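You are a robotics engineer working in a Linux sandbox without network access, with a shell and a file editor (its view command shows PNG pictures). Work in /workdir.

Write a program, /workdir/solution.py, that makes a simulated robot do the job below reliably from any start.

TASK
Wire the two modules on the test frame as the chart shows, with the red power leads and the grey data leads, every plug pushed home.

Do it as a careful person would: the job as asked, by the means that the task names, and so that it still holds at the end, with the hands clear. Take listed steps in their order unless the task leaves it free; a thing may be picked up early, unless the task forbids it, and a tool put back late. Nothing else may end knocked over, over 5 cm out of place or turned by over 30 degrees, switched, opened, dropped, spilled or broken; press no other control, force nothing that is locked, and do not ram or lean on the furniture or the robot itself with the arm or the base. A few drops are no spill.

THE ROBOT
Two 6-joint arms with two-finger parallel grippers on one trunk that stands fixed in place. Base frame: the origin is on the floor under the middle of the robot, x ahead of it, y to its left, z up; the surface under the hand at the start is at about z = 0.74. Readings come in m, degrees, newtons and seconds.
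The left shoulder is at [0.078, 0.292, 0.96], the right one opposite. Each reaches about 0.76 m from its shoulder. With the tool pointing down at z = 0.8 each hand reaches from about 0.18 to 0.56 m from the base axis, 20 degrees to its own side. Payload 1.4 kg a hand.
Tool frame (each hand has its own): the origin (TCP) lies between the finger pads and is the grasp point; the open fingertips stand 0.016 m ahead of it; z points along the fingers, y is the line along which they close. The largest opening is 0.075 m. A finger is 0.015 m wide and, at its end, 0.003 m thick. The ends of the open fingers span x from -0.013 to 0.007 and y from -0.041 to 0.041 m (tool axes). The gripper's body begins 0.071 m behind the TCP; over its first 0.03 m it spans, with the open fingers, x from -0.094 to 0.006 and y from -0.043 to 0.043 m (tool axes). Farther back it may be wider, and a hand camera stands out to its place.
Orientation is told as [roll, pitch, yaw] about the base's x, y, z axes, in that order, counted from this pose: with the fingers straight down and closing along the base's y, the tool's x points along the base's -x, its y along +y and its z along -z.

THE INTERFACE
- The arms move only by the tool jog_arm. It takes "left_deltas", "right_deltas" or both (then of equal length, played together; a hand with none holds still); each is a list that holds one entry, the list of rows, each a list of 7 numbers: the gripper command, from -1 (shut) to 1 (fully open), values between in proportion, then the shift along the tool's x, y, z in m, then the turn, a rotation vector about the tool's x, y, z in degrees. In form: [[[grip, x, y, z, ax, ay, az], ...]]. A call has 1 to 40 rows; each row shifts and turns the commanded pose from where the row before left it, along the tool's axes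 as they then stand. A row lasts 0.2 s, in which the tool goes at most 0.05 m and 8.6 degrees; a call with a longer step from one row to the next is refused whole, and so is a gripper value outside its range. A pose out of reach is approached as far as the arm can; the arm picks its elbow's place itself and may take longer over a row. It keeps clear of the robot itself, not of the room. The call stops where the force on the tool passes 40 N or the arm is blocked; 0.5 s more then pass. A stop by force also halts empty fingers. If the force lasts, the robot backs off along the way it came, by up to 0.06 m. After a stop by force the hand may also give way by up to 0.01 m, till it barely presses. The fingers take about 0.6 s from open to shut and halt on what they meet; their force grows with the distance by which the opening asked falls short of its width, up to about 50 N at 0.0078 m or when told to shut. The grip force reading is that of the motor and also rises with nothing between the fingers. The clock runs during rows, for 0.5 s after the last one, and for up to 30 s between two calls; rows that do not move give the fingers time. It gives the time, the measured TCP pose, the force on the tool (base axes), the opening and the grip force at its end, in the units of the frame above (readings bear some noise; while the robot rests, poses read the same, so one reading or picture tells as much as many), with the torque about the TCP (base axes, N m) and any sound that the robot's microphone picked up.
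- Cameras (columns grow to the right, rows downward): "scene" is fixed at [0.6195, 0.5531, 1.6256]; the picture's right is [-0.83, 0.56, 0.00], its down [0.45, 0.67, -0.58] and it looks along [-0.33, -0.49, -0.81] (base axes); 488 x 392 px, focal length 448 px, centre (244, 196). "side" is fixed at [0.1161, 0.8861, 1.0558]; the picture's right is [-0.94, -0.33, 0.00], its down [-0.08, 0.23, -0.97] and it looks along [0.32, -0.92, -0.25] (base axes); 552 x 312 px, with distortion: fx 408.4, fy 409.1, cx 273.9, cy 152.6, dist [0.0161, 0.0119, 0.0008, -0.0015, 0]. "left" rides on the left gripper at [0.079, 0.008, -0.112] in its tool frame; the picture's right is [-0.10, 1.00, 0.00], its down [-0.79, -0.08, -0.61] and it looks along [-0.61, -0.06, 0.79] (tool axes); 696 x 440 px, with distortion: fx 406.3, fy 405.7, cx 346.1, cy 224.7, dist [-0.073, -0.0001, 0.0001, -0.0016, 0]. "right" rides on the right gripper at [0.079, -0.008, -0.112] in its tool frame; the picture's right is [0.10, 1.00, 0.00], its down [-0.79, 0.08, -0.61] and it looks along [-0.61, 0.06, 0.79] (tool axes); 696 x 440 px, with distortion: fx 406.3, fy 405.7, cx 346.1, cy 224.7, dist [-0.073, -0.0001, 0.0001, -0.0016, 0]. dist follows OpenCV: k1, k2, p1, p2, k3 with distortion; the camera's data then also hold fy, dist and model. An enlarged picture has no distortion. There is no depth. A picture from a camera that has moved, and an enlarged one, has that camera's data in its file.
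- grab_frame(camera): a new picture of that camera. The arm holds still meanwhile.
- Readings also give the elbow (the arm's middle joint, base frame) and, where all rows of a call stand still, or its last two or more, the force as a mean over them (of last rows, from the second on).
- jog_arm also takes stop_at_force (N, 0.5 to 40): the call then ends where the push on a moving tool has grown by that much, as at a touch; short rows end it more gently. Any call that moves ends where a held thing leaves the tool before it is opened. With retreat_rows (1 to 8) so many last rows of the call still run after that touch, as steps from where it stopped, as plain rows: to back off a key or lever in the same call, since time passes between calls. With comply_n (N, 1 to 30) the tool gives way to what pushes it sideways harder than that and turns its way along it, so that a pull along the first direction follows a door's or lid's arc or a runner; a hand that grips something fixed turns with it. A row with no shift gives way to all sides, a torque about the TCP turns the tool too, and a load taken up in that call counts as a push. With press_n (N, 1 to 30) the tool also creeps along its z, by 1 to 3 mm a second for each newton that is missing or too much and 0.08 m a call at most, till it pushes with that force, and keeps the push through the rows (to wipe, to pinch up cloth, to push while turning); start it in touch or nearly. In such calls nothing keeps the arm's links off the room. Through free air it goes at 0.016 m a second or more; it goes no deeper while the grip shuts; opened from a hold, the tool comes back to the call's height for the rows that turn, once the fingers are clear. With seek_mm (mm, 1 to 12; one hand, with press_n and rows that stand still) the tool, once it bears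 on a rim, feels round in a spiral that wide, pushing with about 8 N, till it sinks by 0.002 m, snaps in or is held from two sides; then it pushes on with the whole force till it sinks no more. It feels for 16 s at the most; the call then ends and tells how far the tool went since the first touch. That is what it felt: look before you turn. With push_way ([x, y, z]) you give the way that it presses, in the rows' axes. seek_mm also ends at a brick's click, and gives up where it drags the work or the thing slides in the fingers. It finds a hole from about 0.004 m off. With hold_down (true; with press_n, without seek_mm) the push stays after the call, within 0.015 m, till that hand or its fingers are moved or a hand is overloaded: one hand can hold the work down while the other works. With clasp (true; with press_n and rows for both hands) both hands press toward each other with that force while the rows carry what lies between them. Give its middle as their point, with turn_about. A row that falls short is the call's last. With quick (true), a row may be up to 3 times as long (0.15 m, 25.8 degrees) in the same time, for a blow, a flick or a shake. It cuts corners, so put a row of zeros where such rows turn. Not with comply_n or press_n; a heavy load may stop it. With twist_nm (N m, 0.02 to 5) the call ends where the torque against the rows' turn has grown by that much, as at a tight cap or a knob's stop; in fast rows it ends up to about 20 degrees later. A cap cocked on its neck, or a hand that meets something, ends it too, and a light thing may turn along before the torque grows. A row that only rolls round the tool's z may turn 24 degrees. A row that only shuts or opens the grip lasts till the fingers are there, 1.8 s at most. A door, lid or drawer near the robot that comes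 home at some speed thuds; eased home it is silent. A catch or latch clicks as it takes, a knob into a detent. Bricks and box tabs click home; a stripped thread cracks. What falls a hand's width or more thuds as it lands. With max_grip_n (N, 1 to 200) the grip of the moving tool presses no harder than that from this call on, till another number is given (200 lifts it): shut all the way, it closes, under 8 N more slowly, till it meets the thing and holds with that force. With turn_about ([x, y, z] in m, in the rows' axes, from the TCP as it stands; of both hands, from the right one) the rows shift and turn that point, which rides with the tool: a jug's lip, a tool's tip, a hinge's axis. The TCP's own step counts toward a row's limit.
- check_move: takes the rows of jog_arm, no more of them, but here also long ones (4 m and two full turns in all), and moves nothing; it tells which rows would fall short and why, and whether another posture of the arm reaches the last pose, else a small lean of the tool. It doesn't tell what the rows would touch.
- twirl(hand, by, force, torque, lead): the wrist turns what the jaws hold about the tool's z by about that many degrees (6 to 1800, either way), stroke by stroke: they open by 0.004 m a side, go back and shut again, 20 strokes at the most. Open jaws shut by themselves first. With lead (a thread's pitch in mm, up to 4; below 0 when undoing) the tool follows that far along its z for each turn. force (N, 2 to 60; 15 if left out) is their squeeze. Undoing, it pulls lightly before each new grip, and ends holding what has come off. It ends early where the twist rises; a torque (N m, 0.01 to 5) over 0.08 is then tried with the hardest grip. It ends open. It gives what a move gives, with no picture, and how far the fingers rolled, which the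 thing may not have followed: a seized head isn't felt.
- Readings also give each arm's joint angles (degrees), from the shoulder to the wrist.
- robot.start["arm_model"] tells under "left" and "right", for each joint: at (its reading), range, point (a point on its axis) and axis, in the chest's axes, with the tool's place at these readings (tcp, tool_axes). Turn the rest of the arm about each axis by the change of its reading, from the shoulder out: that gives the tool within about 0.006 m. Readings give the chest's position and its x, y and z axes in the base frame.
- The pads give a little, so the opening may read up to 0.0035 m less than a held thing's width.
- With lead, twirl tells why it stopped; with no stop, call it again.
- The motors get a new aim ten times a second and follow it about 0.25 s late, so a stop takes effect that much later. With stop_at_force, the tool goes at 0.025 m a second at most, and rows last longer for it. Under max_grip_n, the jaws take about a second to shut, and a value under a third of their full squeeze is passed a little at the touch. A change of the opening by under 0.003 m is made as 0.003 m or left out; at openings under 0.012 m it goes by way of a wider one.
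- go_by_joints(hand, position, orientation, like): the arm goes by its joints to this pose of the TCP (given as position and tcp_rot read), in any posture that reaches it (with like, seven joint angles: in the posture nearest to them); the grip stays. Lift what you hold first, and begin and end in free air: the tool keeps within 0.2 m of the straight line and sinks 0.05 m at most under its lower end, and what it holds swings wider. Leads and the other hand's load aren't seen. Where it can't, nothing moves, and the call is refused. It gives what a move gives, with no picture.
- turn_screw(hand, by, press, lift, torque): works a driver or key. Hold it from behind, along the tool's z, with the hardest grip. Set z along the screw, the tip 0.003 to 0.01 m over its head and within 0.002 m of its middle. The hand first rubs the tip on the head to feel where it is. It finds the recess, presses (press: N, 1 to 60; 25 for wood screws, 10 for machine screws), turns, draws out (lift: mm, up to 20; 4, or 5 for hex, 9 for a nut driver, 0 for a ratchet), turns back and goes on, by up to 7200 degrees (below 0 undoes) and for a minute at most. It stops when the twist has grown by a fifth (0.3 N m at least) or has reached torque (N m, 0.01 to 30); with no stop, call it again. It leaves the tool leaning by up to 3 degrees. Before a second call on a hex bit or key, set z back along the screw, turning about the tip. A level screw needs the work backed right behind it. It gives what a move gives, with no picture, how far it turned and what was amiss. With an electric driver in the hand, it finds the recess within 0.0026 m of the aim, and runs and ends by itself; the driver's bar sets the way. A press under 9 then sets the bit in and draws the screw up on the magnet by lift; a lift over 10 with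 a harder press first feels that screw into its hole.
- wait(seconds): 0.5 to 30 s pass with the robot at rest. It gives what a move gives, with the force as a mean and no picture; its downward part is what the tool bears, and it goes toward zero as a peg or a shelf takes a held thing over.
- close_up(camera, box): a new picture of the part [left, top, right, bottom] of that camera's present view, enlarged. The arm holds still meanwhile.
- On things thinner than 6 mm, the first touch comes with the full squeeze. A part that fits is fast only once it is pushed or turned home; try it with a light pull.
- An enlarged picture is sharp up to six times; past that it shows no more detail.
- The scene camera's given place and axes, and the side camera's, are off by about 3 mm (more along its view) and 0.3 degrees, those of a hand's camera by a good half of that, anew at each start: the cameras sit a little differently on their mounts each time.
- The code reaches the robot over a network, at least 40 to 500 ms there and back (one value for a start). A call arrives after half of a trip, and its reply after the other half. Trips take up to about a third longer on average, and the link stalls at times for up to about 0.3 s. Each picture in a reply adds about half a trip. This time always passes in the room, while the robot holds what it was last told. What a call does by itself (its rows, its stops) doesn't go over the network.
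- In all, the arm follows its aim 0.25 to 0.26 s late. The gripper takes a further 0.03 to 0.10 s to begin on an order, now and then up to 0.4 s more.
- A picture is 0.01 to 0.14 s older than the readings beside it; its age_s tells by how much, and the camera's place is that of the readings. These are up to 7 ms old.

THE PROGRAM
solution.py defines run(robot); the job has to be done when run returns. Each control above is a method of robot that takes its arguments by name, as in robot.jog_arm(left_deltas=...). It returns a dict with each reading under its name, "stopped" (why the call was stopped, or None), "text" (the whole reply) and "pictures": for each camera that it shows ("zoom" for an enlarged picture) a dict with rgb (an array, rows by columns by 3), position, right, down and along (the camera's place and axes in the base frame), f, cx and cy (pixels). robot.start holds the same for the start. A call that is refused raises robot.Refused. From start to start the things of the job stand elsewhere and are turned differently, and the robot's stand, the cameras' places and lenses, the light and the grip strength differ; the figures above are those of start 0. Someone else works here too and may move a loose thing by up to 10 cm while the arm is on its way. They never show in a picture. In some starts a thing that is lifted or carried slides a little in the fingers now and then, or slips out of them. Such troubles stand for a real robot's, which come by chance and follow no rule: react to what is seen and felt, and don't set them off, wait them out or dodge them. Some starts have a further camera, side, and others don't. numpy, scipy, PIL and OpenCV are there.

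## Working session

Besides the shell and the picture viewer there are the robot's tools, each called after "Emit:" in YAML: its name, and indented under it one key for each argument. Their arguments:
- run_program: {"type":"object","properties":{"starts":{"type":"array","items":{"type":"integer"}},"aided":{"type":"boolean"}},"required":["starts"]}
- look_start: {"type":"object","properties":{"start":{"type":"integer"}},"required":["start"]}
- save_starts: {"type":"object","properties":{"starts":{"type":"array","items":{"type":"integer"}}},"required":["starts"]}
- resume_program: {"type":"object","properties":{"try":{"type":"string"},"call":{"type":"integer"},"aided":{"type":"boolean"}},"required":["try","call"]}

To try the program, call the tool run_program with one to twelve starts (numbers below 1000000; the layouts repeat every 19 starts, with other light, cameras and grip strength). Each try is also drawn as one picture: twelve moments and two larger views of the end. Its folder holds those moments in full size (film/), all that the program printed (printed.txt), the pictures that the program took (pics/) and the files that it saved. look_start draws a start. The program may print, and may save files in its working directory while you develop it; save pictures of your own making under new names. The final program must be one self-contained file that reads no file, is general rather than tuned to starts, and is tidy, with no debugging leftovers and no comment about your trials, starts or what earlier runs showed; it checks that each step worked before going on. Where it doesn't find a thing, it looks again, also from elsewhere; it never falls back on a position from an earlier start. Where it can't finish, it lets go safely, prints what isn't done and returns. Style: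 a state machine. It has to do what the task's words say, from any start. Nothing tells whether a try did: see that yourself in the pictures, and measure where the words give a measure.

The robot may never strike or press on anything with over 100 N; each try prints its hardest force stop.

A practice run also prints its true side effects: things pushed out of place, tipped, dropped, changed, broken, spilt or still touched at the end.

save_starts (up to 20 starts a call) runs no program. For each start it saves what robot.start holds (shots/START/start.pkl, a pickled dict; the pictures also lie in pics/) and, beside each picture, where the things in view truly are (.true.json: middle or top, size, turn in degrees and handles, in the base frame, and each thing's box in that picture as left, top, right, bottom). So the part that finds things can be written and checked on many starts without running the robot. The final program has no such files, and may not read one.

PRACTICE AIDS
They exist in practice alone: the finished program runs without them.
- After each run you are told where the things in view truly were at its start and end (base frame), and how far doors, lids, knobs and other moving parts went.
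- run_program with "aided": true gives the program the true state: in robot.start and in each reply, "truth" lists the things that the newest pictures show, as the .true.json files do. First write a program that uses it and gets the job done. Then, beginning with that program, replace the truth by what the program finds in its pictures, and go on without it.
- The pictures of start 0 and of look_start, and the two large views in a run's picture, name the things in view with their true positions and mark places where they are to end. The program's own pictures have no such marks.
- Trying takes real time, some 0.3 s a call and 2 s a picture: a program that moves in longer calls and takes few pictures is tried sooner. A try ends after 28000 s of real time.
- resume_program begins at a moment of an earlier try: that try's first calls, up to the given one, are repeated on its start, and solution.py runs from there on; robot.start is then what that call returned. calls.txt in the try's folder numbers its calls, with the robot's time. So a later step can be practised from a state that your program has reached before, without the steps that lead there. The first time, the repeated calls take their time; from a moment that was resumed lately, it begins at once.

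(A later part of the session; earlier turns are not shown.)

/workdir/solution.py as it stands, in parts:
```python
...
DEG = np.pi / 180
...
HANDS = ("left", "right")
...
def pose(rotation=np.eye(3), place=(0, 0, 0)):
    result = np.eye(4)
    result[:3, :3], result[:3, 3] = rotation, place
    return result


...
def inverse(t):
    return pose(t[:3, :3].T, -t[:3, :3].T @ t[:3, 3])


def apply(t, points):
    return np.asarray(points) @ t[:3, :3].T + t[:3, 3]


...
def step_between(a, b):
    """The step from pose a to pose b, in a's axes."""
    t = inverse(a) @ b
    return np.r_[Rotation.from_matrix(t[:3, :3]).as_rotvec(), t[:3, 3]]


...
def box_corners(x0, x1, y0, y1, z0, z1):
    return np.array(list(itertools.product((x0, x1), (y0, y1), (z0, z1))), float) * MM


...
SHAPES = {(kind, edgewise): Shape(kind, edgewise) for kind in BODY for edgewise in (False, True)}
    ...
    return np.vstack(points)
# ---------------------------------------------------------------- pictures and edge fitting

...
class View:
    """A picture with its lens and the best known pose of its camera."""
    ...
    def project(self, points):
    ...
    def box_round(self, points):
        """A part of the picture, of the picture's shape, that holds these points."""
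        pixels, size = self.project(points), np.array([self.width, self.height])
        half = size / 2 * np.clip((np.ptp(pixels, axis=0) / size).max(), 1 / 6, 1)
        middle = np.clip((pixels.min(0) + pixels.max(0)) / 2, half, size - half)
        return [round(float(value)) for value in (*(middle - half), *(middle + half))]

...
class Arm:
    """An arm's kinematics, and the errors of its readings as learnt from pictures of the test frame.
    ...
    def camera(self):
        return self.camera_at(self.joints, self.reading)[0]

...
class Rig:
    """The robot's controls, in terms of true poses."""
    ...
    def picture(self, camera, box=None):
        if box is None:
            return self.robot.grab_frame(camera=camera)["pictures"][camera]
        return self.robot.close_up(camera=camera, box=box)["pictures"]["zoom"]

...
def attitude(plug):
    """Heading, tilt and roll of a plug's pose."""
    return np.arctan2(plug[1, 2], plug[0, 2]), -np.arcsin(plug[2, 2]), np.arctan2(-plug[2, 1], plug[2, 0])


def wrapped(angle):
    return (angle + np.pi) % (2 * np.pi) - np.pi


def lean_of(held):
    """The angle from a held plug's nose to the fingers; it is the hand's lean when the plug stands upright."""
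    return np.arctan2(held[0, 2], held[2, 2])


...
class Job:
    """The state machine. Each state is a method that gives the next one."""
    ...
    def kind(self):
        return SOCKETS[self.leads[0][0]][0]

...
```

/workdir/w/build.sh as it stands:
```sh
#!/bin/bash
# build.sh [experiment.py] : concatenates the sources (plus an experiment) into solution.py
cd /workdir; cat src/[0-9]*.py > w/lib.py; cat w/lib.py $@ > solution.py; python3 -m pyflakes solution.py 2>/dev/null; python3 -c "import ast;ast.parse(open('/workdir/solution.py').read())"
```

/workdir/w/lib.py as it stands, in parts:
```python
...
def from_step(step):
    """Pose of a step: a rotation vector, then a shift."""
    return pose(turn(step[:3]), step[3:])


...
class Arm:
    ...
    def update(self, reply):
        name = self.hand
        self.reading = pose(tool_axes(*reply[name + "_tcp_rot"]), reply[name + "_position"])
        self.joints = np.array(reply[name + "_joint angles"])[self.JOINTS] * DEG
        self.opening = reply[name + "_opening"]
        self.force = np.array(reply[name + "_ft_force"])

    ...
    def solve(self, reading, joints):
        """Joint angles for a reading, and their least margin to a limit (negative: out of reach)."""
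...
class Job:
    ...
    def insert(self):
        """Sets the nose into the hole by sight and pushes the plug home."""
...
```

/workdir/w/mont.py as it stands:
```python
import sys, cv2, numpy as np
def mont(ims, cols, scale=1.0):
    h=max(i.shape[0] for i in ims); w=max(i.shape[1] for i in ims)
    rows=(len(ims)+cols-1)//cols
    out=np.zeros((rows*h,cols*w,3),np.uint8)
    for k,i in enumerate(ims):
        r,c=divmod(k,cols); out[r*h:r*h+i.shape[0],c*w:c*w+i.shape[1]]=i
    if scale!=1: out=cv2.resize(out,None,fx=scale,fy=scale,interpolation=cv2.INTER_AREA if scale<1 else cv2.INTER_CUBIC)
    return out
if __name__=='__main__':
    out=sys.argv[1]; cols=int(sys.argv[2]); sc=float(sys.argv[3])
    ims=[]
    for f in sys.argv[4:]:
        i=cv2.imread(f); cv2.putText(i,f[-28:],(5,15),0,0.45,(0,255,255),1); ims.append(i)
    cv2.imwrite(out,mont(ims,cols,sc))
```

```bash
cd /workdir; cat > w/spy.py <<'E'

import pickle as _pk
np.set_printoptions(precision=1,suppress=True,linewidth=200)
cv2.setNumThreads(1)
LIMIT=800
def _small(rep):
    if not isinstance(rep,dict) or not rep.get('pictures'): return rep
    return {**rep,'pictures':{k:{**p,'rgb':cv2.imencode('.jpg',np.asarray(p['rgb'],np.uint8),[1,96,cv2.IMWRITE_JPEG_SAMPLING_FACTOR,cv2.IMWRITE_JPEG_SAMPLING_FACTOR_444])[1]} for k,p in rep['pictures'].items()}}
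class Spy:
    def __init__(s,robot):
        s.r=robot;s.start=robot.start;s.Refused=robot.Refused;s.f=open('spy.pkl','wb');_pk.dump(_small(s.start),s.f);s.n=0;s.last={};s.truth=[]
    def __getattr__(s,name):
        def call(**k):
            s.n+=1;s.made=s.__dict__.get('made',0)+1
            if s.made>LIMIT: raise SystemError('call limit')
            try: rep=getattr(s.r,name)(**k)
            except s.Refused as e:
                _pk.dump((name,k,str(e)),s.f);s.f.flush();raise
            if rep.get('pictures'): s.truth=rep.get('truth') or []
            _pk.dump((name,k,_small(rep)),s.f);s.f.flush();s.last=rep;return rep
        return call
_N=[0]
def dots(v,*fs,name=None,gain=None,text=''):
    gain=gain or min(3,150/max(20,np.percentile(v.rgb,70)))
    im=np.clip(v.rgb[:,:,::-1]*gain*(1-.25*v.blocked[...,None]),0,255).astype(np.uint8).copy()
    for f in fs:
      if f is not None and f.amount:
        for p,a in zip(v.project(apply(f.pose,f.points[:,:3])),f.agrees): cv2.circle(im,tuple(map(int,np.clip((p-.5)*8,-9e4,9e4))),9,(0,255,0) if a else (0,0,255),-1,cv2.LINE_AA,3)
    cv2.putText(im,f'{name} {text}',(5,im.shape[0]-10),0,.6,(0,255,255),2)
    if name: cv2.imwrite(f'v{name}.jpg',im)
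    return im
def sv(step): return step*np.r_[[1/DEG]*3,[1e3]*3]
E
cat > w/rd.py <<'E'
import pickle,cv2
def _big(r):
    if isinstance(r,dict):
        for p in (r.get('pictures') or {}).values():
            if p['rgb'].ndim<3: p['rgb']=cv2.imdecode(p['rgb'],1)
    return r
def read(run,pics=True):
    f=open(f'/workdir/runs/{run}/spy.pkl','rb');st=_big(pickle.load(f));L=[]
    while True:
        try: x=pickle.load(f)
        except Exception: return st,L
        if pics: _big(x[2])
        L.append(x)
E
cat > w/dev.py <<'E'

# ---- development wrappers
import time as _t, sys as _sys, traceback as _tb
_LOG=open('log.txt','w');_SUM=open('sum.txt','w');_J=[None]
def _n(): return _J[0].rig.robot.n
def log(*a): print('[%d]'%_n(),*a,file=_LOG,flush=True)
def note(s): print(s,end=' ',file=_SUM,flush=True)
def _wrap(name,after):
    f=globals()[name]
    def g(*a,**k):
        t=_t.process_time();r=f(*a,**k);after(r,_t.process_time()-t,*a,**k);return r
    globals()[name]=g
def _fr(p): return apply(inverse(_J[0].frame),p)*1e3
def _near(p):
    T=[t for t in _J[0].rig.robot.truth if 'plug' in t['name']]
    if not T: return ''
    t=min(T,key=lambda t:np.linalg.norm(np.array(t['centre'])-p));d=(np.array(t['centre'])-p)*1e3
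    return 'true %s%s yaw %.0f tilt %.0f'%(t['name'][0],d,wrapped((t['yaw']-90)*DEG)/DEG,t.get('tilt',0)) if np.linalg.norm(d)<40 else 'FALSE'
def _a_frame(f,t,v,F,d):
    if f is None: log('  frame none');dots(v,name='%03d'%_n());return
    log('  frame',sv(step_between(F,f.pose)),'%.2f %d %.1fs'%(f.support,f.amount,t));dots(v,f,name='%03d'%_n(),text='frame %.2f'%f.support)
def _a_plug(f,t,v,shape,C,*a,**k):
    if f is None: log('  plug none');dots(v,name='%03d'%_n());return
    log('  plug',_fr(f.pose[:3,3]),np.array(attitude(f.pose))/DEG,'%.2f %d %.1fs'%(f.support,f.amount,t),_near(f.pose[:3,3]));dots(v,f,name='%03d'%_n(),text='plug %.2f'%f.support)
def _a_held(f,t,v,shape,tool,*a):
    if f is not None:
        H=inverse(tool)@f.pose;log('  held lean %.1f'%(lean_of(H)/DEG),H[:3,3]*1e3,'open %.1f'%(_J[0].arm.opening*1e3))
        dots(v,f,name='%03d'%_n(),text='held %.2f lean %.0f'%(f.support,lean_of(H)/DEG))
def _a_grasp(g,t,*a): log('  grasp',g and (g.quarter,g.lean,g.depth,round(g.roll/DEG)),'%.1fs'%t)
def _a_spots(r,t,v,*a):
    log('  spots',_fr(r)[:,:2].round().astype(int).tolist() if len(r) else [],'%.1fs'%t)
_wrap('fit_frame',_a_frame);_wrap('fit_plug',_a_plug);_wrap('fit_held',_a_held);_wrap('plan_grasp',_a_grasp);_wrap('plug_spots',_a_spots)
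_wrap('fit_fingers',lambda f,t,v,arm:(log('  fingers',sv(step_between(arm.camera@inverse(arm.given_mount),f.pose)),'%.2f'%f.support),dots(v,f,name='%03d'%_n())))
def _method(cls,name,before=None,after=None):
    f=getattr(cls,name)
    def g(s,*a,**k):
        if before: before(s,*a,**k)
        try: r=f(s,*a,**k)
        except (Setback,s.rig.robot.Refused if cls is Job else Setback) as e:
            if name in STATES: log('SETBACK',e);note('!!%d:%s!!'%(_n(),str(e)[:70]));s._fails=getattr(s,'_fails',0)+1;_snapshot(s)
            raise
        if after: after(s,r,*a,**k)
        return r
    g.__name__=name;setattr(cls,name,g)
STATES=[n for n in list(Job.__dict__)[list(Job.__dict__).index('locate'):] if not n.startswith('_')]
SKIP=3
def _enter(name):
    def f(s):
        log(name,s.arm and s.arm.hand,getattr(s,'socket',''))
        if name=='choose' and s.leads and getattr(s,'_fails',0)>=SKIP: s.leads,s.used,s._fails=s.leads[1:],[],0;note('SKIP')
        if name=='choose' and len(s.used)==2: s._fails=0
        if name in('survey','unplug'): note('\n%d %s'%(_n(),name[0].upper()))
        elif name in('pivot','present','lay_down','finish'): note('%s%d'%({'pivot':'pv','present':'pr'}.get(name,name),_n()))
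        elif name=='release': note('OK:%s'%s.socket)
        if name not in('locate','assign','take','release'):
            d={k:v for k,v in s.__dict__.items() if k not in('rig','locate')};_pk.dump((name,_plain(d),_plain(s.rig.arms)),open('state%d.pkl'%_n(),'wb'))
    return f
def _plain(o):
    if isinstance(o,Arm): return('Arm',o.hand,o.__dict__)
    if isinstance(o,Shape): return('Shape',o.kind,o.edgewise)
    if isinstance(o,Grasp): return None
    if isinstance(o,dict): return{k:_plain(v) for k,v in o.items()}
    return o
for _k in STATES: _method(Job,_k,_enter(_k))
def _a_miss(s,r): log('  miss',sv(r),s.arm.force)
_method(Job,'sight_miss',after=_a_miss)
_method(Job,'sight_held',after=lambda s,r,*a:note('H%.0f(%.0f,%.0f)'%(lean_of(s.held)/DEG,s.held[0,3]*1e3,s.held[2,3]*1e3)))
_method(Job,'inspect',after=lambda s,r:note('%s(%.0f,%.0f,h%.0f,t%.0f,r%.0f)q%dl%d'%(s.kind[0],*_fr(s.plug[:3,3])[:2],wrapped(attitude(s.plug)[0]-np.pi)/DEG,attitude(s.plug)[1]/DEG,s.grasp.roll/DEG,s.grasp.quarter,s.grasp.lean)))
_method(Job,'survey',after=lambda s,r:(log('  pick',_fr(s.plug[:3,3]),'others',[_fr(p[:3,3])[:2].round().tolist() for p in s.loose]),_snapshot(s) if SNAP else 0))
_method(Rig,'press',after=lambda s,r,arm,p,w,f:note('p%d%s'%(f,'*' if 'snap' in s.heard else '')))
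def _a_jog(s,r,arm,steps,**k):
    h=s.robot.last.get('heard')
    if r or h or np.abs(arm.force).max()>10: log('  jog',k or '',arm.force,'%.1f'%(arm.opening*1e3),h or '',(r or '')[:150])
    if h and h!='snap': note('<%s>'%h)
_method(Rig,'jog',after=_a_jog)
SNAP=True
def _snapshot(s,r=None):
    if s.frame is None: return
    v=View(s.rig.robot.start['pictures']['scene']);v=View(s.rig.picture('scene',v.box_round(apply(s.frame,box_corners(-120,200,-330,330,0,60)))));dots(v,name='%03ds'%_n())
RESUME=None
def run(robot):
    try:
        if RESUME is None: j=_J[0]=Job(Spy(robot));j.run()
        else:
            import os;k=os.getcwd().split('_start')[1].split('/')[0];name,n=RESUME;n=n[int(k)] if isinstance(n,dict) else n
            folder='/workdir/runs/%s_start%s/'%(name,k)
            name,d,arms=_pk.load(open(folder+'state%d.pkl'%n,'rb'));j=_J[0]=Job.__new__(Job);r=j.rig=Rig.__new__(Rig);r.robot=Spy(robot);r.robot.n=n;r.heard='';r.arms={}
            r.robot.start=_pk.load(open(folder+'spy.pkl','rb'))
            for p in r.robot.start['pictures'].values(): p['rgb']=cv2.imdecode(p['rgb'],1)
            r.robot.f=open('spy.pkl','wb');_pk.dump(_small(r.robot.start),r.robot.f)
            for h in HANDS: a=r.arms[h]=Arm.__new__(Arm);a.__dict__=arms[h][2]
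            for k,v in d.items(): setattr(j,k,r.arms[v[1]] if isinstance(v,tuple) and v[:1]==('Arm',) else SHAPES[v[1:]] if isinstance(v,tuple) and v[:1]==('Shape',) else v)
            j._fails=0;j.locate=getattr(j,globals().get('BEGIN') or name);j.run()
    except SystemError as e: note('LIMIT');_J[0].rig.robot.made=-9
    except Exception: log(_tb.format_exc());note('CRASH');print(_tb.format_exc()[-600:])
    note('END%d'%_n());_J[0].rig.robot.made=-9;_snapshot(_J[0])
E
cat > w/b <<'E'
#!/bin/bash
# b [run call] : builds the development version, resumed from a saved state if given (run = '043')
cd /workdir; w/build.sh w/spy.py w/dev.py $EXTRA
if [ -n "$1" ]; then echo "RESUME=('$1',$2)" >> solution.py; fi
E
cat > w/s <<'E'
#!/bin/bash
cd /workdir; for d in runs/$1_start*; do echo "== ${d#runs/} $(cat $d/sum.txt)"; done
E
chmod +x w/s; w/b; echo "LIMIT=130" >> solution.py
```

```text
(no output)
```

Emit:
run_program:
  starts: [0,5,15,13]
  aided: true

```text
start 0: the program ran to its end; ended at 189 s after 131 calls; force stops 0; side effects: none; picture: runs/043_start0/film.png
truly, at the start (base frame, m): red power lead middle [0.411, 0.375, 0.743]; power plug middle [0.296, 0.388, 0.746], turned -86.0 degrees; power plug middle [0.299, 0.346, 0.746], turned -86.0 degrees; red power lead middle [0.39, 0.228, 0.743]; power plug middle [0.293, 0.249, 0.746], turned -116.0 degrees; power plug middle [0.274, 0.212, 0.746], turned -116.0 degrees; grey data lead middle [0.495, -0.204, 0.743]; data plug middle [0.387, -0.182, 0.746], turned -99.0 degrees; data plug middle [0.381, -0.223, 0.746], turned -99.0 degrees; grey data lead middle [0.336, -0.208, 0.744]; data plug middle [0.247, -0.153, 0.746], turned -64.0 degrees; data plug middle [0.266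, -0.19, 0.746], turned -64.0 degrees; wiring chart middle [0.71, -0.032, 0.873], turned -102.0 degrees
truly, at the end (base frame, m): red power lead middle [0.411, 0.375, 0.743]; power plug middle [0.296, 0.388, 0.746], turned -86.0 degrees; power plug middle [0.299, 0.346, 0.746], turned -86.0 degrees; red power lead middle [0.39, 0.228, 0.743]; power plug middle [0.293, 0.249, 0.746], turned -116.0 degrees; power plug middle [0.274, 0.212, 0.746], turned -116.0 degrees; grey data lead middle [0.495, -0.203, 0.743]; data plug middle [0.387, -0.179, 0.746], turned -101.0 degrees; data plug middle [0.388, -0.207, 0.746], turned -112.0 degrees; grey data lead middle [0.444, -0.176, 0.775]; data plug middle [0.472, -0.09, 0.789], turned -90.0 degrees; data plug middle [0.334, -0.17, 0.746], turned -54.0 degrees; wiring chart middle [0.71, -0.032, 0.873], turned -102.0 degrees
Setback: no clear grasp of the plug

start 5: the program ran to its end; ended at 178 s after 131 calls; force stops 0; side effects: tw grey0 b is still touched; picture: runs/043_start5/film.png
truly, at the start (base frame, m): red power lead middle [0.446, 0.267, 0.743]; power plug middle [0.36, 0.345, 0.746], turned -122.0 degrees; power plug middle [0.338, 0.309, 0.746], turned -122.0 degrees; red power lead middle [0.323, 0.195, 0.743]; power plug middle [0.209, 0.216, 0.746], turned -90.0 degrees; power plug middle [0.209, 0.174, 0.746], turned -90.0 degrees; grey data lead middle [0.325, -0.25, 0.743]; data plug middle [0.214, -0.214, 0.746], turned -98.0 degrees; data plug middle [0.209, -0.256, 0.746], turned -98.0 degrees; grey data lead middle [0.311, -0.401, 0.743]; data plug middle [0.211, -0.343, 0.746], turned -109.0 degrees; data plug middle [0.197, -0.383, 0.746], turned -109.0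 degrees; wiring chart middle [0.684, 0.106, 0.873], turned -80.0 degrees; relay middle [0.305, 0.495, 0.752], turned -89.0 degrees
truly, at the end (base frame, m): red power lead middle [0.446, 0.267, 0.743]; power plug middle [0.36, 0.345, 0.746], turned -122.0 degrees; power plug middle [0.338, 0.309, 0.746], turned -122.0 degrees; red power lead middle [0.323, 0.195, 0.743]; power plug middle [0.209, 0.216, 0.746], turned -90.0 degrees; power plug middle [0.209, 0.174, 0.746], turned -90.0 degrees; grey data lead middle [0.473, -0.201, 0.787]; data plug middle [0.423, -0.14, 0.789], turned -90.0 degrees; data plug middle [0.345, -0.221, 0.747], turned -90.0 degrees; grey data lead middle [0.311, -0.401, 0.743]; data plug middle [0.211, -0.343, 0.746], turned -109.0 degrees; data plug middle [0.197, -0.383, 0.746], turned -109.0 degrees; relay middle [0.305, 0.495, 0.752], turned -89.0 degrees; hub board middle [0.385, 0.575, 0.75], turned -87.0 degrees; power supply middle [0.475, 0.575, 0.755], turned -87.0 degrees

start 15: the program ran to its end; ended at 196 s after 131 calls; force stops 0; side effects: none; picture: runs/043_start15/film.png
truly, at the start (base frame, m): red power lead middle [0.381, 0.318, 0.743]; power plug middle [0.298, 0.273, 0.746], turned -82.0 degrees; power plug middle [0.303, 0.231, 0.746], turned -82.0 degrees; red power lead middle [0.497, 0.245, 0.743]; power plug middle [0.397, 0.297, 0.746], turned -115.0 degrees; power plug middle [0.38, 0.259, 0.746], turned -115.0 degrees; grey data lead middle [0.398, -0.142, 0.744]; data plug middle [0.292, -0.103, 0.746], turned -60.0 degrees; data plug middle [0.313, -0.14, 0.746], turned -60.0 degrees; grey data lead middle [0.515, -0.253, 0.743]; data plug middle [0.4, -0.268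, 0.746], turned -72.0 degrees; data plug middle [0.413, -0.308, 0.746], turned -72.0 degrees; relay middle [0.405, 0.545, 0.752], turned -89.0 degrees; fuse middle [0.325, 0.595, 0.752], turned -87.0 degrees; receiver card middle [0.405, 0.62, 0.749], turned -94.0 degrees; hub board middle [0.485, 0.625, 0.75], turned -87.0 degrees
truly, at the end (base frame, m): red power lead middle [0.381, 0.318, 0.743]; power plug middle [0.298, 0.273, 0.746], turned -82.0 degrees; power plug middle [0.303, 0.231, 0.746], turned -82.0 degrees; red power lead middle [0.497, 0.245, 0.743]; power plug middle [0.397, 0.297, 0.746], turned -115.0 degrees; power plug middle [0.38, 0.259, 0.746], turned -115.0 degrees; grey data lead middle [0.505, -0.179, 0.769]; data plug middle [0.522, -0.09, 0.789], turned -91.0 degrees; data plug middle [0.396, -0.145, 0.746], turned -79.0 degrees; grey data lead middle [0.519, -0.279, 0.743]; data plug middle [0.4, -0.272, 0.746], turned -87.0 degrees; data plug middle [0.412, -0.309, 0.746], turned -82.0 degrees; fuse middle [0.325, 0.595, 0.752], turned -87.0 degrees; relay middle [0.405, 0.545, 0.752], turned -89.0 degrees; fuse middle [0.325, 0.65, 0.752], turned -91.0 degrees; receiver card middle [0.405, 0.62, 0.749], turned -94.0 degrees
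Setback: no clear grasp of the plug
Setback: no clear grasp of the plug

start 13: the program ran to its end; ended at 212 s after 131 calls; force stops 1, the hardest at 190 N; side effects: none; picture: runs/043_start13/film.png
truly, at the start (base frame, m): red power lead middle [0.51, 0.302, 0.743]; power plug middle [0.431, 0.388, 0.746], turned -127.0 degrees; power plug middle [0.406, 0.354, 0.746], turned -127.0 degrees; red power lead middle [0.404, 0.216, 0.743]; power plug middle [0.288, 0.221, 0.746], turned -82.0 degrees; power plug middle [0.294, 0.18, 0.746], turned -82.0 degrees; grey data lead middle [0.61, -0.258, 0.746]; data plug middle [0.502, -0.219, 0.747], turned -96.0 degrees; data plug middle [0.492, -0.266, 0.747], turned -99.0 degrees; grey data lead middle [0.59, -0.276, 0.744]; data plug middle [0.48, -0.316, 0.746], turned -58.0 degrees; data plug middle [0.503, -0.351, 0.746], turned -61.0 degrees; relay middle [0.405, 0.495, 0.752], turned -89.0 degrees
truly, at the end (base frame, m): red power lead middle [0.591, 0.141, 0.799]; power plug middle [0.499, 0.246, 0.748], turned -132.0 degrees; power plug middle [0.523, 0.072, 0.789], turned -90.0 degrees; red power lead middle [0.404, 0.216, 0.743]; power plug middle [0.288, 0.221, 0.746], turned -82.0 degrees; power plug middle [0.294, 0.18, 0.746], turned -82.0 degrees; grey data lead middle [0.61, -0.258, 0.746]; data plug middle [0.502, -0.219, 0.747], turned -96.0 degrees; data plug middle [0.492, -0.266, 0.747], turned -99.0 degrees; grey data lead middle [0.59, -0.276, 0.744]; data plug middle [0.479, -0.316, 0.746], turned -58.0 degrees; data plug middle [0.503, -0.351, 0.746], turned -61.0 degrees; relay middle [0.405, 0.495, 0.752], turned -89.0 degrees; fuse middle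 [0.325, 0.545, 0.752], turned -87.0 degrees; receiver card middle [0.405, 0.57, 0.749], turned -94.0 degrees; fuse middle [0.325, 0.6, 0.752], turned -91.0 degrees
Setback: stopped in row 4 (right hand): the force on the tool passed its limit at 190 N (the readings are from after the stop); the commanded pose is now the measured one
Setback: stopped in row 15 (right hand): the arm was blocked; the commanded pose is now the measured one
Setback: stopped in row 17 (right hand): the arm was blocked; the commanded pose is now the measured one
Setback: stopped in row 17 (right hand): the arm was blocked; the commanded pose is now the measured one
```

```bash
cd /workdir; w/s 043
```

```text
== 043_start0 
32 S d(-123,-192,h26,t2,r0)q0l20 H75(7,15) pv54 pr72 H31(-8,18) p30* OK:green OUT 
87 S !!108:no clear grasp of the plug!! !!109:no clear grasp of the plug!! 
113 S LIMIT END131 
== 043_start13 
32 S d(82,-208,h-6,t2,r0)q0l10 !!44:stopped in row 4 (right hand): the force on the tool passed its limit !! 
49 S !!50:stopped in row 15 (right hand): the arm was blocked; the commanded pos!! !!51:stopped in row 15 (right hand): the arm was blocked; the commanded pos!! SKIP 
54 S !!55:stopped in row 17 (right hand): the arm was blocked; the commanded pos!! !!56:stopped in row 17 (right hand): the arm was blocked; the commanded pos!! 
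59 S !!60:stopped in row 17 (right hand): the arm was blocked; the commanded pos!! !!61:stopped in row 17 (right hand): the arm was blocked; the commanded pos!! SKIP 
64 S p(-15,365,h-37,t-2,r0)q0l30 H58(3,18) pv79 pr94 H17(-5,21) p30* OK:blue 5 V 
115 S p(-133,230,h8,t-3,r0)q0l30 LIMIT END131 
== 043_start15 
35 S d(-128,-143,h28,t1,r-0)q0l15 H78(9,13) pv57 pr76 H32(-9,21) p30* OK:green OUT 
92 S !!106:no clear grasp of the plug!! !!107:no clear grasp of the plug!! 
111 S !!125:no clear grasp of the plug!! !!126:no clear grasp of the plug!! SKIP 
130 S LIMIT END131 
== 043_start5 
32 S d(-107,-205,h-8,t6,r-1)q0l35 H67(7,19) pv75 pr92 H13(-4,16) p30* OK:green OUT 
110 S d(24,-210,h0,t1,r0)q0l20 LIMIT END131 
```

```bash
cd /workdir; sed -n 1,62p runs/043_start13/log.txt | cut -c1-210; python3 - <<'E'
import sys;sys.path.insert(0,'w')
from rd import read
import numpy as np
st,L=read('043_start13',False)
for i in range(38,52):
    n,k,r=L[i]
    if n=='jog_arm': print(i+1,len(list(k.values())[0][0]),r['right_position'],r['right_tcp_rot'],r['right_joint angles'],r['right_ft_force'],r['right_elbow'],(r['stopped'] or '')[:60])
E
```

```text
[0] locate None 
[4]   frame [  0.3   0.   -0.   -2.6 -16.6  -4.8] 0.96 276 0.6s
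[4] calibrate right 
[6]   fingers [-0.1  0.   0.1  1.7  1.7 -1.4] 0.91
[8]   frame [-0.4 -0.5  2.4  0.7 -4.   4. ] 0.96 245 1.1s
[10]   frame [ 0.6  0.5 -0.4 -3.2  0.8 -2.3] 0.98 111 0.3s
[12]   frame [ 0.5  0.3  0.6 -1.4  0.6 -3.8] 0.95 220 0.5s
[14]   frame [-0.1  0.1  0.3 -0.1  0.6 -0.4] 0.95 155 0.3s
[16]   frame [ 0.1 -0.  -0.1  0.8  0.  -0.2] 1.00 154 0.2s
[18]   frame [-0.2 -0.  -0.1 -0.6 -2.   0.4] 0.97 186 0.2s
[20]   fingers [ 0.1  0.  -0.   0.1  4.4  0.3] 0.98
[22]   frame [ 2.  -3.  -0.9 10.8 18.4  6.5] 0.98 237 1.0s
[24]   frame [-0.2  0.5  0.2 -4.6 -0.6 -1.6] 0.99 93 0.2s
[26]   frame [-0.4  0.3 -0.5 -1.7 -2.  -1.7] 0.94 206 0.5s
[28]   frame [ 0.3 -0.1 -0.3  0.4 -0.2  0.8] 0.94 167 0.3s
[30]   frame [ 0.   0.  -0.  -0.9 -0.8  0.3] 0.99 127 0.2s
[32]   frame [ 0.3 -0.2  0.  -0.   1.6  0.5] 0.97 184 0.3s
[32] choose right 
[32] survey right 
[34]   frame [-0.1 -0.1 -0.1  2.1 -2.  -0.1] 0.97 222 0.4s
[34]   spots [[57, -256], [72, -211], [72, -351], [45, -312], [143, -177], [218, -472]] 0.3s
[35]   plug [  69.4 -257.2    7.1] [171.6  -1.1  -0.1] 0.91 76 0.6s true d[ 1.2 -1.2 -0.1] yaw 171 tilt 88
[35]   plug [  69.3 -257.2    7.2] [171.6  -1.2  -0.2] 0.92 76 0.2s true d[ 1.2 -1.2 -0.2] yaw 171 tilt 88
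[36]   plug [  79.5 -209.7    6.5] [174.7  -1.6  -0.5] 0.90 107 0.6s true d[ 1.  -1.7  0.5] yaw 174 tilt 90
[36]   plug [  79.2 -209.8    7. ] [174.8  -2.1  -0.9] 0.94 111 0.1s true d[ 1.3 -1.6  0. ] yaw 174 tilt 90
[37]   plug [  81.  -342.9    5.9] [-151.2   -1.     1.3] 0.88 111 0.6s true d[ 0.6 -0.5  0.1] yaw -151 tilt 90
[37]   plug [  81.  -342.9    6. ] [-151.2   -1.1    1.4] 0.87 110 0.2s true d[ 0.6 -0.5  0. ] yaw -151 tilt 90
[38]   plug [  57.7 -307.4    5.7] [-148.2   -0.3    0.7] 0.85 109 0.8s true d[ 0.9 -1.   0.3] yaw -148 tilt 90
[38]   plug [  57.7 -307.4    5.8] [-148.3   -0.4    0.7] 0.85 108 0.2s true d[ 0.9 -1.   0.2] yaw -148 tilt 90
[38]   pick [  79.2 -209.8    7. ] others [[69.0, -257.0], [81.0, -343.0], [58.0, -307.0]]
[39] inspect right 
[41]   plug [  81.8 -208.3    4.4] [174.    2.2   0.4] 0.93 109 0.5s true d[-1.2 -3.1  2.6] yaw 174 tilt 90
[41]   plug [  81.7 -208.3    4.5] [174.1   2.    0.3] 0.92 108 0.1s true d[-1.1 -3.1  2.5] yaw 174 tilt 90
[41]   grasp (0, 10, 4.5, 0) 0.7s
[41] take right 
[42]   jog  [10.1  1.8 -1.9] 37.9  
[43]   plug [  83.9 -209.8    6.2] [173.9   0.3   1.6] 0.93 110 0.2s true d[-3.3 -1.7  0.8] yaw 174 tilt 90
[43]   grasp (0, 10, 4.5, 2) 0.9s
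[44]   jog  [15.3  2.9 18.6] 38.4  stopped in row 4 (right hand): the force on the tool passed its limit at 190 N (the readings are from after the stop); the commanded pose is now the m
[44] SETBACK stopped in row 4 (right hand): the force on the tool passed its limit at 190 N (the readings are from after the stop); the commanded pose is now the measured one
[45] recover right 
[47]   jog {'max_grip_n': 200} [-3.6  0.  -1.9] 37.2  stopped in row 5 (right hand): the arm was blocked; the commanded pose is now the measured one
[49] choose right 
[49] survey right 
[50]   jog  [-2.8 -0.9 -2.1] 0.0  stopped in row 15 (right hand): the arm was blocked; the commanded pose is now the measured one
[50] SETBACK stopped in row 15 (right hand): the arm was blocked; the commanded pose is now the measured one
[51] SETBACK stopped in row 15 (right hand): the arm was blocked; the commanded pose is now the measured one
[52] recover right 
[54] choose right 
[54] survey right 
[55]   jog  [-2.5  0.1 -3.8] 0.0  stopped in row 17 (right hand): the arm was blocked; the commanded pose is now the measured one
[55] SETBACK stopped in row 17 (right hand): the arm was blocked; the commanded pose is now the measured one
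[56] SETBACK stopped in row 17 (right hand): the arm was blocked; the commanded pose is now the measured one
[57] recover right 
[59] choose right 
[59] survey right 
[60]   jog  [-2.7  0.9 -0.5] 0.0  stopped in row 17 (right hand): the arm was blocked; the commanded pose is now the measured one
[60] SETBACK stopped in row 17 (right hand): the arm was blocked; the commanded pose is now the measured one
[61] SETBACK stopped in row 17 (right hand): the arm was blocked; the commanded pose is now the measured one
[62] recover right 
[64] choose right 
[64] survey right 
40 14 [0.4865, -0.2124, 0.8139] [1.1, -3.5, -6.2] [10.0, 49.6, 0.0, 71.3, 55.4, 89.9, 16.2] [1.5, 0.1, 1.3] [0.2782, -0.2621, 1.1309] 
42 9 [0.513, -0.2158, 0.7749] [-0.1, 4.6, -7.2] [8.6, 72.1, 0.0, 38.5, 73.9, 88.9, 15.8] [10.1, 1.8, -1.9] [0.3282, -0.2589, 1.041] 
44 4 [0.5364, -0.2071, 0.7451] [0.0, 2.8, -15.9] [8.5, 88.5, 0.0, 11.6, 82.5, 88.9, 24.4] [15.3, 2.9, 18.6] [0.3412, -0.2582, 0.967] stopped in row 4 (right hand): the force on the tool passed 
46 5 [0.5816, -0.1945, 0.7665] [6.2, -7.0, -16.8] [8.6, 86.9, 0.0, 8.9, 75.2, 87.4, 25.2] [-2.5, -0.8, -3.8] [0.3402, -0.257, 0.9741] 
47 5 [0.5813, -0.1945, 0.7677] [6.1, -7.0, -16.8] [8.6, 86.6, 0.0, 9.2, 75.2, 87.5, 25.2] [-3.6, 0.0, -1.9] [0.3402, -0.2583, 0.9761] stopped in row 5 (right hand): the arm was blocked; the comm
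48 3 [0.5809, -0.1946, 0.7691] [6.2, -7.1, -16.8] [8.6, 87.6, 0.0, 6.9, 76.5, 87.5, 25.3] [-2.9, 0.0, -0.3] [0.341, -0.2571, 0.9709] 
49 9 [0.6139, -0.1912, 0.809] [12.3, -15.3, -15.1] [7.8, 86.3, 0.0, 1.3, 73.7, 84.5, 22.2] [1.9, 1.4, 0.0] [0.3409, -0.2609, 0.977] 
50 15 [0.5742, -0.2054, 1.0065] [16.9, -23.0, -11.9] [6.1, 63.5, 0.0, 1.2, 88.5, 80.7, 16.8] [-2.8, -0.9, -2.1] [0.3151, -0.273, 1.078] stopped in row 15 (right hand): the arm was blocked; the com
```

View /workdir/runs/043_start13/film.png

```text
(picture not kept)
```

```bash
cd /workdir; cat > w/t16.py <<'E'
import sys,pickle;sys.path.insert(0,'/workdir/w')
from lib import *
from rd import read
np.set_printoptions(precision=1,suppress=True,linewidth=200)
def load(run,n):
    name,d,arms=pickle.load(open('/workdir/runs/%s/state%d.pkl'%(run,n),'rb'));A={}
    for h in HANDS: a=A[h]=Arm.__new__(Arm);a.__dict__=arms[h][2]
    return name,d,A
def rpy(t): return Rotation.from_matrix(t[:3,:3]@np.diag([-1,1,-1.])).as_euler('xyz',degrees=True)
if __name__=='__main__':
    st,L=read('043_start13',False)
    _,d,A=load('043_start13',45);a=A['right']
    print(a.limits.T/DEG, a.errors[:12]/DEG, sv if 0 else '')
    for i in (41,43,45,48,49):
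        j=max(k for k in range(i) if L[k][0]=='jog_arm');a.update(L[j][2]);P=a.reading
        print(i+1,'from',P[:3,3]*1e3,rpy(P))
        for row in L[i][1]['right_deltas'][0]:
            P=P@from_step(np.r_[np.array(row[4:])*DEG,row[1:4]]);q,m=a.solve(P,a.joints);print('   ',P[:3,3]*1e3,rpy(P),q/DEG,m/DEG)
            if i>44: pass
        if i==45: break
E
python3 w/t16.py
```

```text
[[-148.  -88.    2.  -88.    2. -118.]
 [ 173.  118.  175.   88.  178.  118.]] [-0.2 -0.1  0.1  3.7 -0.9 -1.1  0.   0.3 -0.1  3.6  1.8  0. ] 
42 from [ 486.5 -212.4  813.9] [ 1.1 -3.5 -6.2]
    [ 486.5 -212.4  813.9] [ 1.1 -3.5 -6.2] [10.  49.6 71.4 55.3 89.9 16.1] 32.68451892795346
    [ 494.3 -212.2  814.2] [ 1.  -2.2 -6.3] [ 9.7 53.  65.1 59.5 89.6 16. ] 28.545106596511534
    [ 500.8 -212.2  814.3] [ 0.8 -0.8 -6.4] [ 9.5 56.5 58.9 63.6 89.4 15.9] 24.415089259621073
    [ 505.9 -212.5  814.1] [ 0.7  0.5 -6.5] [ 9.3 59.8 52.7 67.7 89.2 15.8] 20.32000925988225
    [ 509.7 -213.   813.7] [ 0.6  1.8 -6.6] [ 9.1 63.3 46.3 71.9 88.9 15.7] 16.106243578423545
    [ 512.1 -213.8  813. ] [ 0.5  3.2 -6.7] [ 8.9 66.8 40.1 76.  88.7 15.5] 11.964682907535346
    [ 513.1 -214.9  812.1] [ 0.3  4.5 -6.8] [ 8.6 70.1 34.  80.1 88.4 15.4] 7.922081836604236
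    [ 513.5 -214.6  794.9] [ 0.3  4.5 -6.8] [ 8.7 70.8 36.6 76.8 88.4 15.5] 11.160108001585035
    [ 513.1 -214.5  777.7] [ 0.3  4.5 -6.8] [ 8.7 71.4 39.2 73.6 88.4 15.5] 14.439375469547198
44 from [ 513.  -215.8  774.9] [-0.1  4.6 -7.2]
    [ 515.6 -215.8  773.1] [-1.   6.1 -7.3] [ 8.7 78.1 27.2 80.7 89.2 15.9] 7.269136975331888
    [ 515.6 -215.8  768.8] [-1.   6.1 -7.3] [ 8.7 78.3 27.9 79.9 89.2 15.9] 8.076064645477036
    [ 515.6 -215.7  764.5] [-1.   6.1 -7.3] [ 8.7 78.5 28.4 79.2 89.2 15.9] 8.84701739922509
    [ 515.6 -215.7  760.1] [-1.   6.1 -7.3] [ 8.7 78.7 28.9 78.4 89.2 15.9] 9.584347223660679
46 from [ 536.4 -207.1  745.1] [ -0.    2.8 -15.9]
    [ 545.5 -204.5  748.4] [  1.2   1.  -16.1] [ 8.5 86.9 13.7 79.6 88.4 24.6] -57.29577951308232
    [ 554.6 -201.9  751.6] [  2.5  -0.8 -16.3] [ 8.5 86.4 13.7 77.9 88.  24.8] -57.29577951308232
    [ 563.8 -199.3  754.9] [  3.8  -2.7 -16.5] [ 8.5 86.7 12.3 76.9 87.7 25. ] -57.29577951308232
    [ 572.9 -196.7  758.1] [  5.   -4.5 -16.8] [ 8.5 87.  10.8 75.9 87.3 25.2] -57.29577951308232
    [ 582.  -194.1  761.4] [  6.3  -6.3 -17.1] [ 8.5 87.   9.9 74.5 87.  25.5] -57.29577951308232
```

```bash
cd /workdir; sed -n '/\[87\] survey/,/\[109\]/p' runs/043_start0/log.txt | cut -c1-170; ls runs/043_start0/v*s.jpg runs/043_start15/v*s.jpg runs/043_start5/v*s.jpg runs/043_start13/v*s.jpg | tr '\n' ' '; python3 w/mont.py w/a.png 2 1 runs/043_start0/v108s.jpg runs/043_start0/v107.jpg runs/043_start15/v106s.jpg runs/043_start15/v105.jpg
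```

```text
[87] survey right green OUT
[89]   frame [ 0.   0.   0.  -0.2 -0.   0.1] 0.95 208 0.3s
[89]   spots [[-46, -217], [15, -255], [14, -216], [147, -175], [81, -471], [216, -471]] 0.4s
[90]   plug [ -38.4 -210.7    5.1] [-143.5    0.8    0. ] 0.95 118 0.5s true d[1.9 6.7 0.9] yaw -144 tilt 90
[90]   plug [ -38.4 -210.7    5.2] [-143.5    0.8    0.1] 0.95 118 0.1s true d[2.  6.7 0.8] yaw -144 tilt 90
[91]   plug [  15.5 -244.9    6.4] [166.5   1.6 155.2] 0.51 65 0.4s true d[ 2.   3.9 -0.4] yaw 158 tilt 90
[91]   plug [  14.  -245.1    9.8] [167.4  -3.4 160.3] 0.58 69 0.1s true d[ 3.6  4.  -3.8] yaw 158 tilt 90
[92]   plug [  14.3 -218.2    5.2] [168.9   0.1   0.1] 0.85 101 0.4s true d[2.2 5.1 0.8] yaw 169 tilt 90
[92]   plug [  14.3 -218.2    5.3] [168.9   0.1   0. ] 0.85 101 0.1s true d[2.3 5.1 0.7] yaw 169 tilt 90
[93]   plug [ 147.  -179.8   -8. ] [-0.8 -2.6 32.7] 0.42 56 0.5s FALSE
[93]   plug [ 132.1 -184.5   11.4] [-0.3 -0.6 30.2] 0.41 53 0.1s FALSE
[94]   plug [  91.2 -469.8    2.1] [-178.     3.5  133.8] 0.27 34 0.6s FALSE
[94]   plug [  83.5 -463.2   13.7] [-176.9    5.   133.5] 0.27 34 0.2s FALSE
[95]   plug [ 224.9 -470.1   18.4] [-176.9    5.7  135.1] 0.21 26 0.5s FALSE
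[95]   plug [ 229.2 -471.9   14.9] [-175.8    7.8  135. ] 0.22 26 0.1s FALSE
[97]   frame [-0.   0.  -0.1 -0.1 -0.8 -0.5] 0.96 222 0.4s
[97]   spots [[-52, -217], [-159, -472], [-111, -472], [213, -471], [8, -259], [-3, -177]] 0.5s
[98]   plug [-159.1 -474.7    6.6] [-179.4    0.4  132.3] 0.29 26 0.4s FALSE
[98]   plug [-161.  -470.    13.5] [-179.7   -0.   131.3] 0.30 27 0.1s FALSE
[99]   plug [-122.7 -473.3    8.5] [-177.3    6.7  130.9] 0.30 37 0.4s FALSE
[99]   plug [-124.9 -469.    15. ] [-177.8    5.   130.4] 0.32 39 0.1s FALSE
[100]   plug [ 211.6 -473.     6.1] [-1.4  2.4 57.4] 0.35 39 0.5s FALSE
[100]   plug [ 200.5 -467.7   14.4] [-2.1  3.8 57.5] 0.37 41 0.1s FALSE
[101]   plug [   8.7 -252.     5.2] [-28.4   0.5  90.5] 0.46 34 0.5s true d[ 8.8 11.   0.8] yaw 158 tilt 90
[101]   plug [   3.5 -251.5   12.5] [-28.6   1.1  90.3] 0.49 40 0.2s true d[14.  10.4 -6.5] yaw 158 tilt 90
[102]   plug [   1.5 -164.5   19.3] [-0.1  0.1 92.9] 0.47 54 0.6s FALSE
[104]   frame [-0.   0.  -0.   0.1 -0.3 -0.3] 0.91 139 0.2s
[104]   spots [[17, -255], [17, -229], [213, -156], [216, -136], [207, -175], [8, -175]] 0.3s
[105]   plug [  16.1 -246.9    3.2] [154.7  13.1   1.1] 0.66 54 0.5s true d[1.4 5.9 2.8] yaw 158 tilt 90
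[105]   plug [  14.8 -247.     5.6] [158.3  -0.2  -0. ] 0.99 80 0.1s true d[2.7 5.9 0.4] yaw 158 tilt 90
[105]   pick [ -38.4 -210.7    5.2] others [[14.0, -218.0], [15.0, -247.0]]
[106] inspect right green OUT
[108]   plug [ -36.6 -210.5    4.4] [-143.8    1.8   -0. ] 0.93 114 0.5s true d[0.2 6.5 1.6] yaw -144 tilt 90
[108]   plug [ -36.7 -210.5    4.5] [-143.8    1.7   -0. ] 0.93 114 0.2s true d[0.2 6.5 1.5] yaw -144 tilt 90
[108]   grasp None 0.1s
[108] SETBACK no clear grasp of the plug
[109] SETBACK no clear grasp of the plug
runs/043_start0/v045s.jpg runs/043_start0/v106s.jpg runs/043_start0/v109s.jpg runs/043_start0/v110s.jpg runs/043_start0/v132s.jpg runs/043_start13/v039s.jpg runs/043_start13/v045s.jpg runs/043_start13/v051s.jpg runs/043_start13/v052s.jpg runs/043_start13/v056s.jpg runs/043_start13/v057s.jpg runs/043_start13/v061s.jpg runs/043_start13/v062s.jpg runs/043_start13/v070s.jpg runs/043_start13/v125s.jpg runs/043_start13/v132s.jpg runs/043_start15/v048s.jpg runs/043_start15/v104s.jpg runs/043_start15/v107s.jpg runs/043_start15/v108s.jpg runs/043_start15/v123s.jpg runs/043_start15/v126s.jpg runs/043_start15/v127s.jpg runs/043_start15/v132s.jpg runs/043_start5/v066s.jpg runs/043_start5/v123s.jpg runs/043_start5/v132s.jpg [ WARN:0@0.014] global loadsave.cpp:275 findDecoder imread_('runs/043_start0/v108s.jpg'): can't open/read file: check file path/integrity
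[ WARN:0@0.014] global loadsave.cpp:275 findDecoder imread_('runs/043_start0/v107.jpg'): can't open/read file: check file path/integrity
[ WARN:0@0.014] global loadsave.cpp:275 findDecoder imread_('runs/043_start15/v106s.jpg'): can't open/read file: check file path/integrity
[ WARN:0@0.014] global loadsave.cpp:275 findDecoder imread_('runs/043_start15/v105.jpg'): can't open/read file: check file path/integrity
Traceback (most recent call last):
  File "/workdir/w/mont.py", line 15, in <module>
    cv2.imwrite(out,mont(ims,cols,sc))
                    ~~~~^^^^^^^^^^^^^
  File "/workdir/w/mont.py", line 3, in mont
    h=max(i.shape[0] for i in ims); w=max(i.shape[1] for i in ims)
  File "/workdir/w/mont.py", line 3, in <genexpr>
    h=max(i.shape[0] for i in ims); w=max(i.shape[1] for i in ims)
          ^^^^^^^
AttributeError: 'NoneType' object has no attribute 'shape'
```

View /workdir/w/a.png

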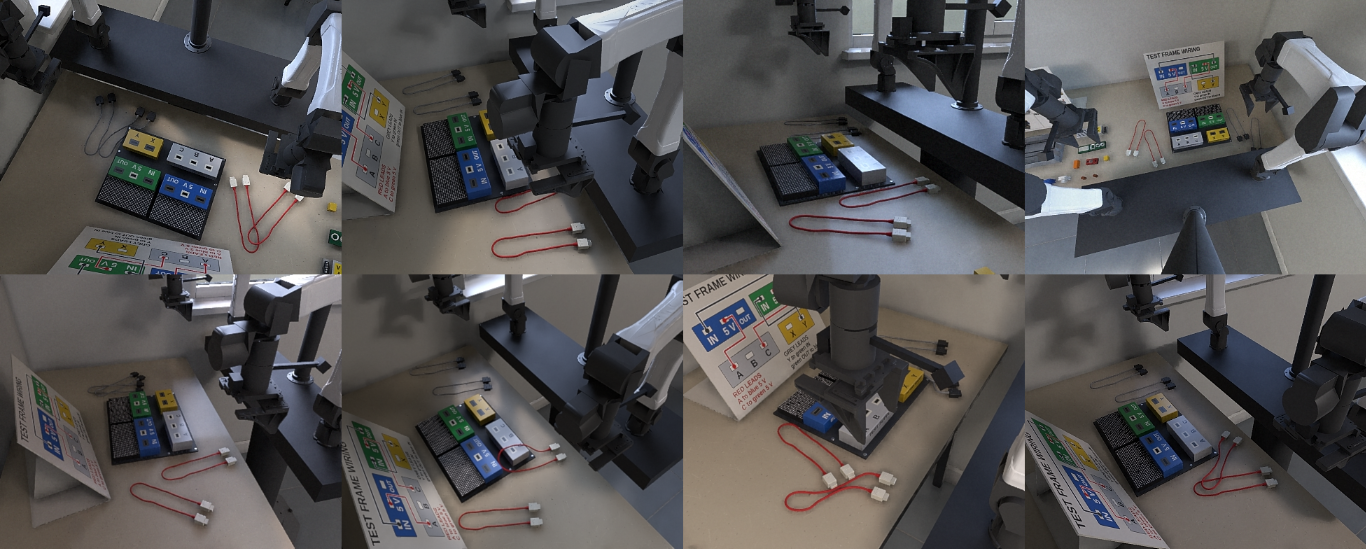

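```bash
cd /workdir; python3 w/mont.py w/a.png 3 0.75 runs/043_start0/v109s.jpg runs/043_start0/v108.jpg runs/043_start0/v091.jpg runs/043_start15/v107s.jpg runs/043_start15/v106.jpg runs/043_start5/v123s.jpg
```

```text
(no output)
```

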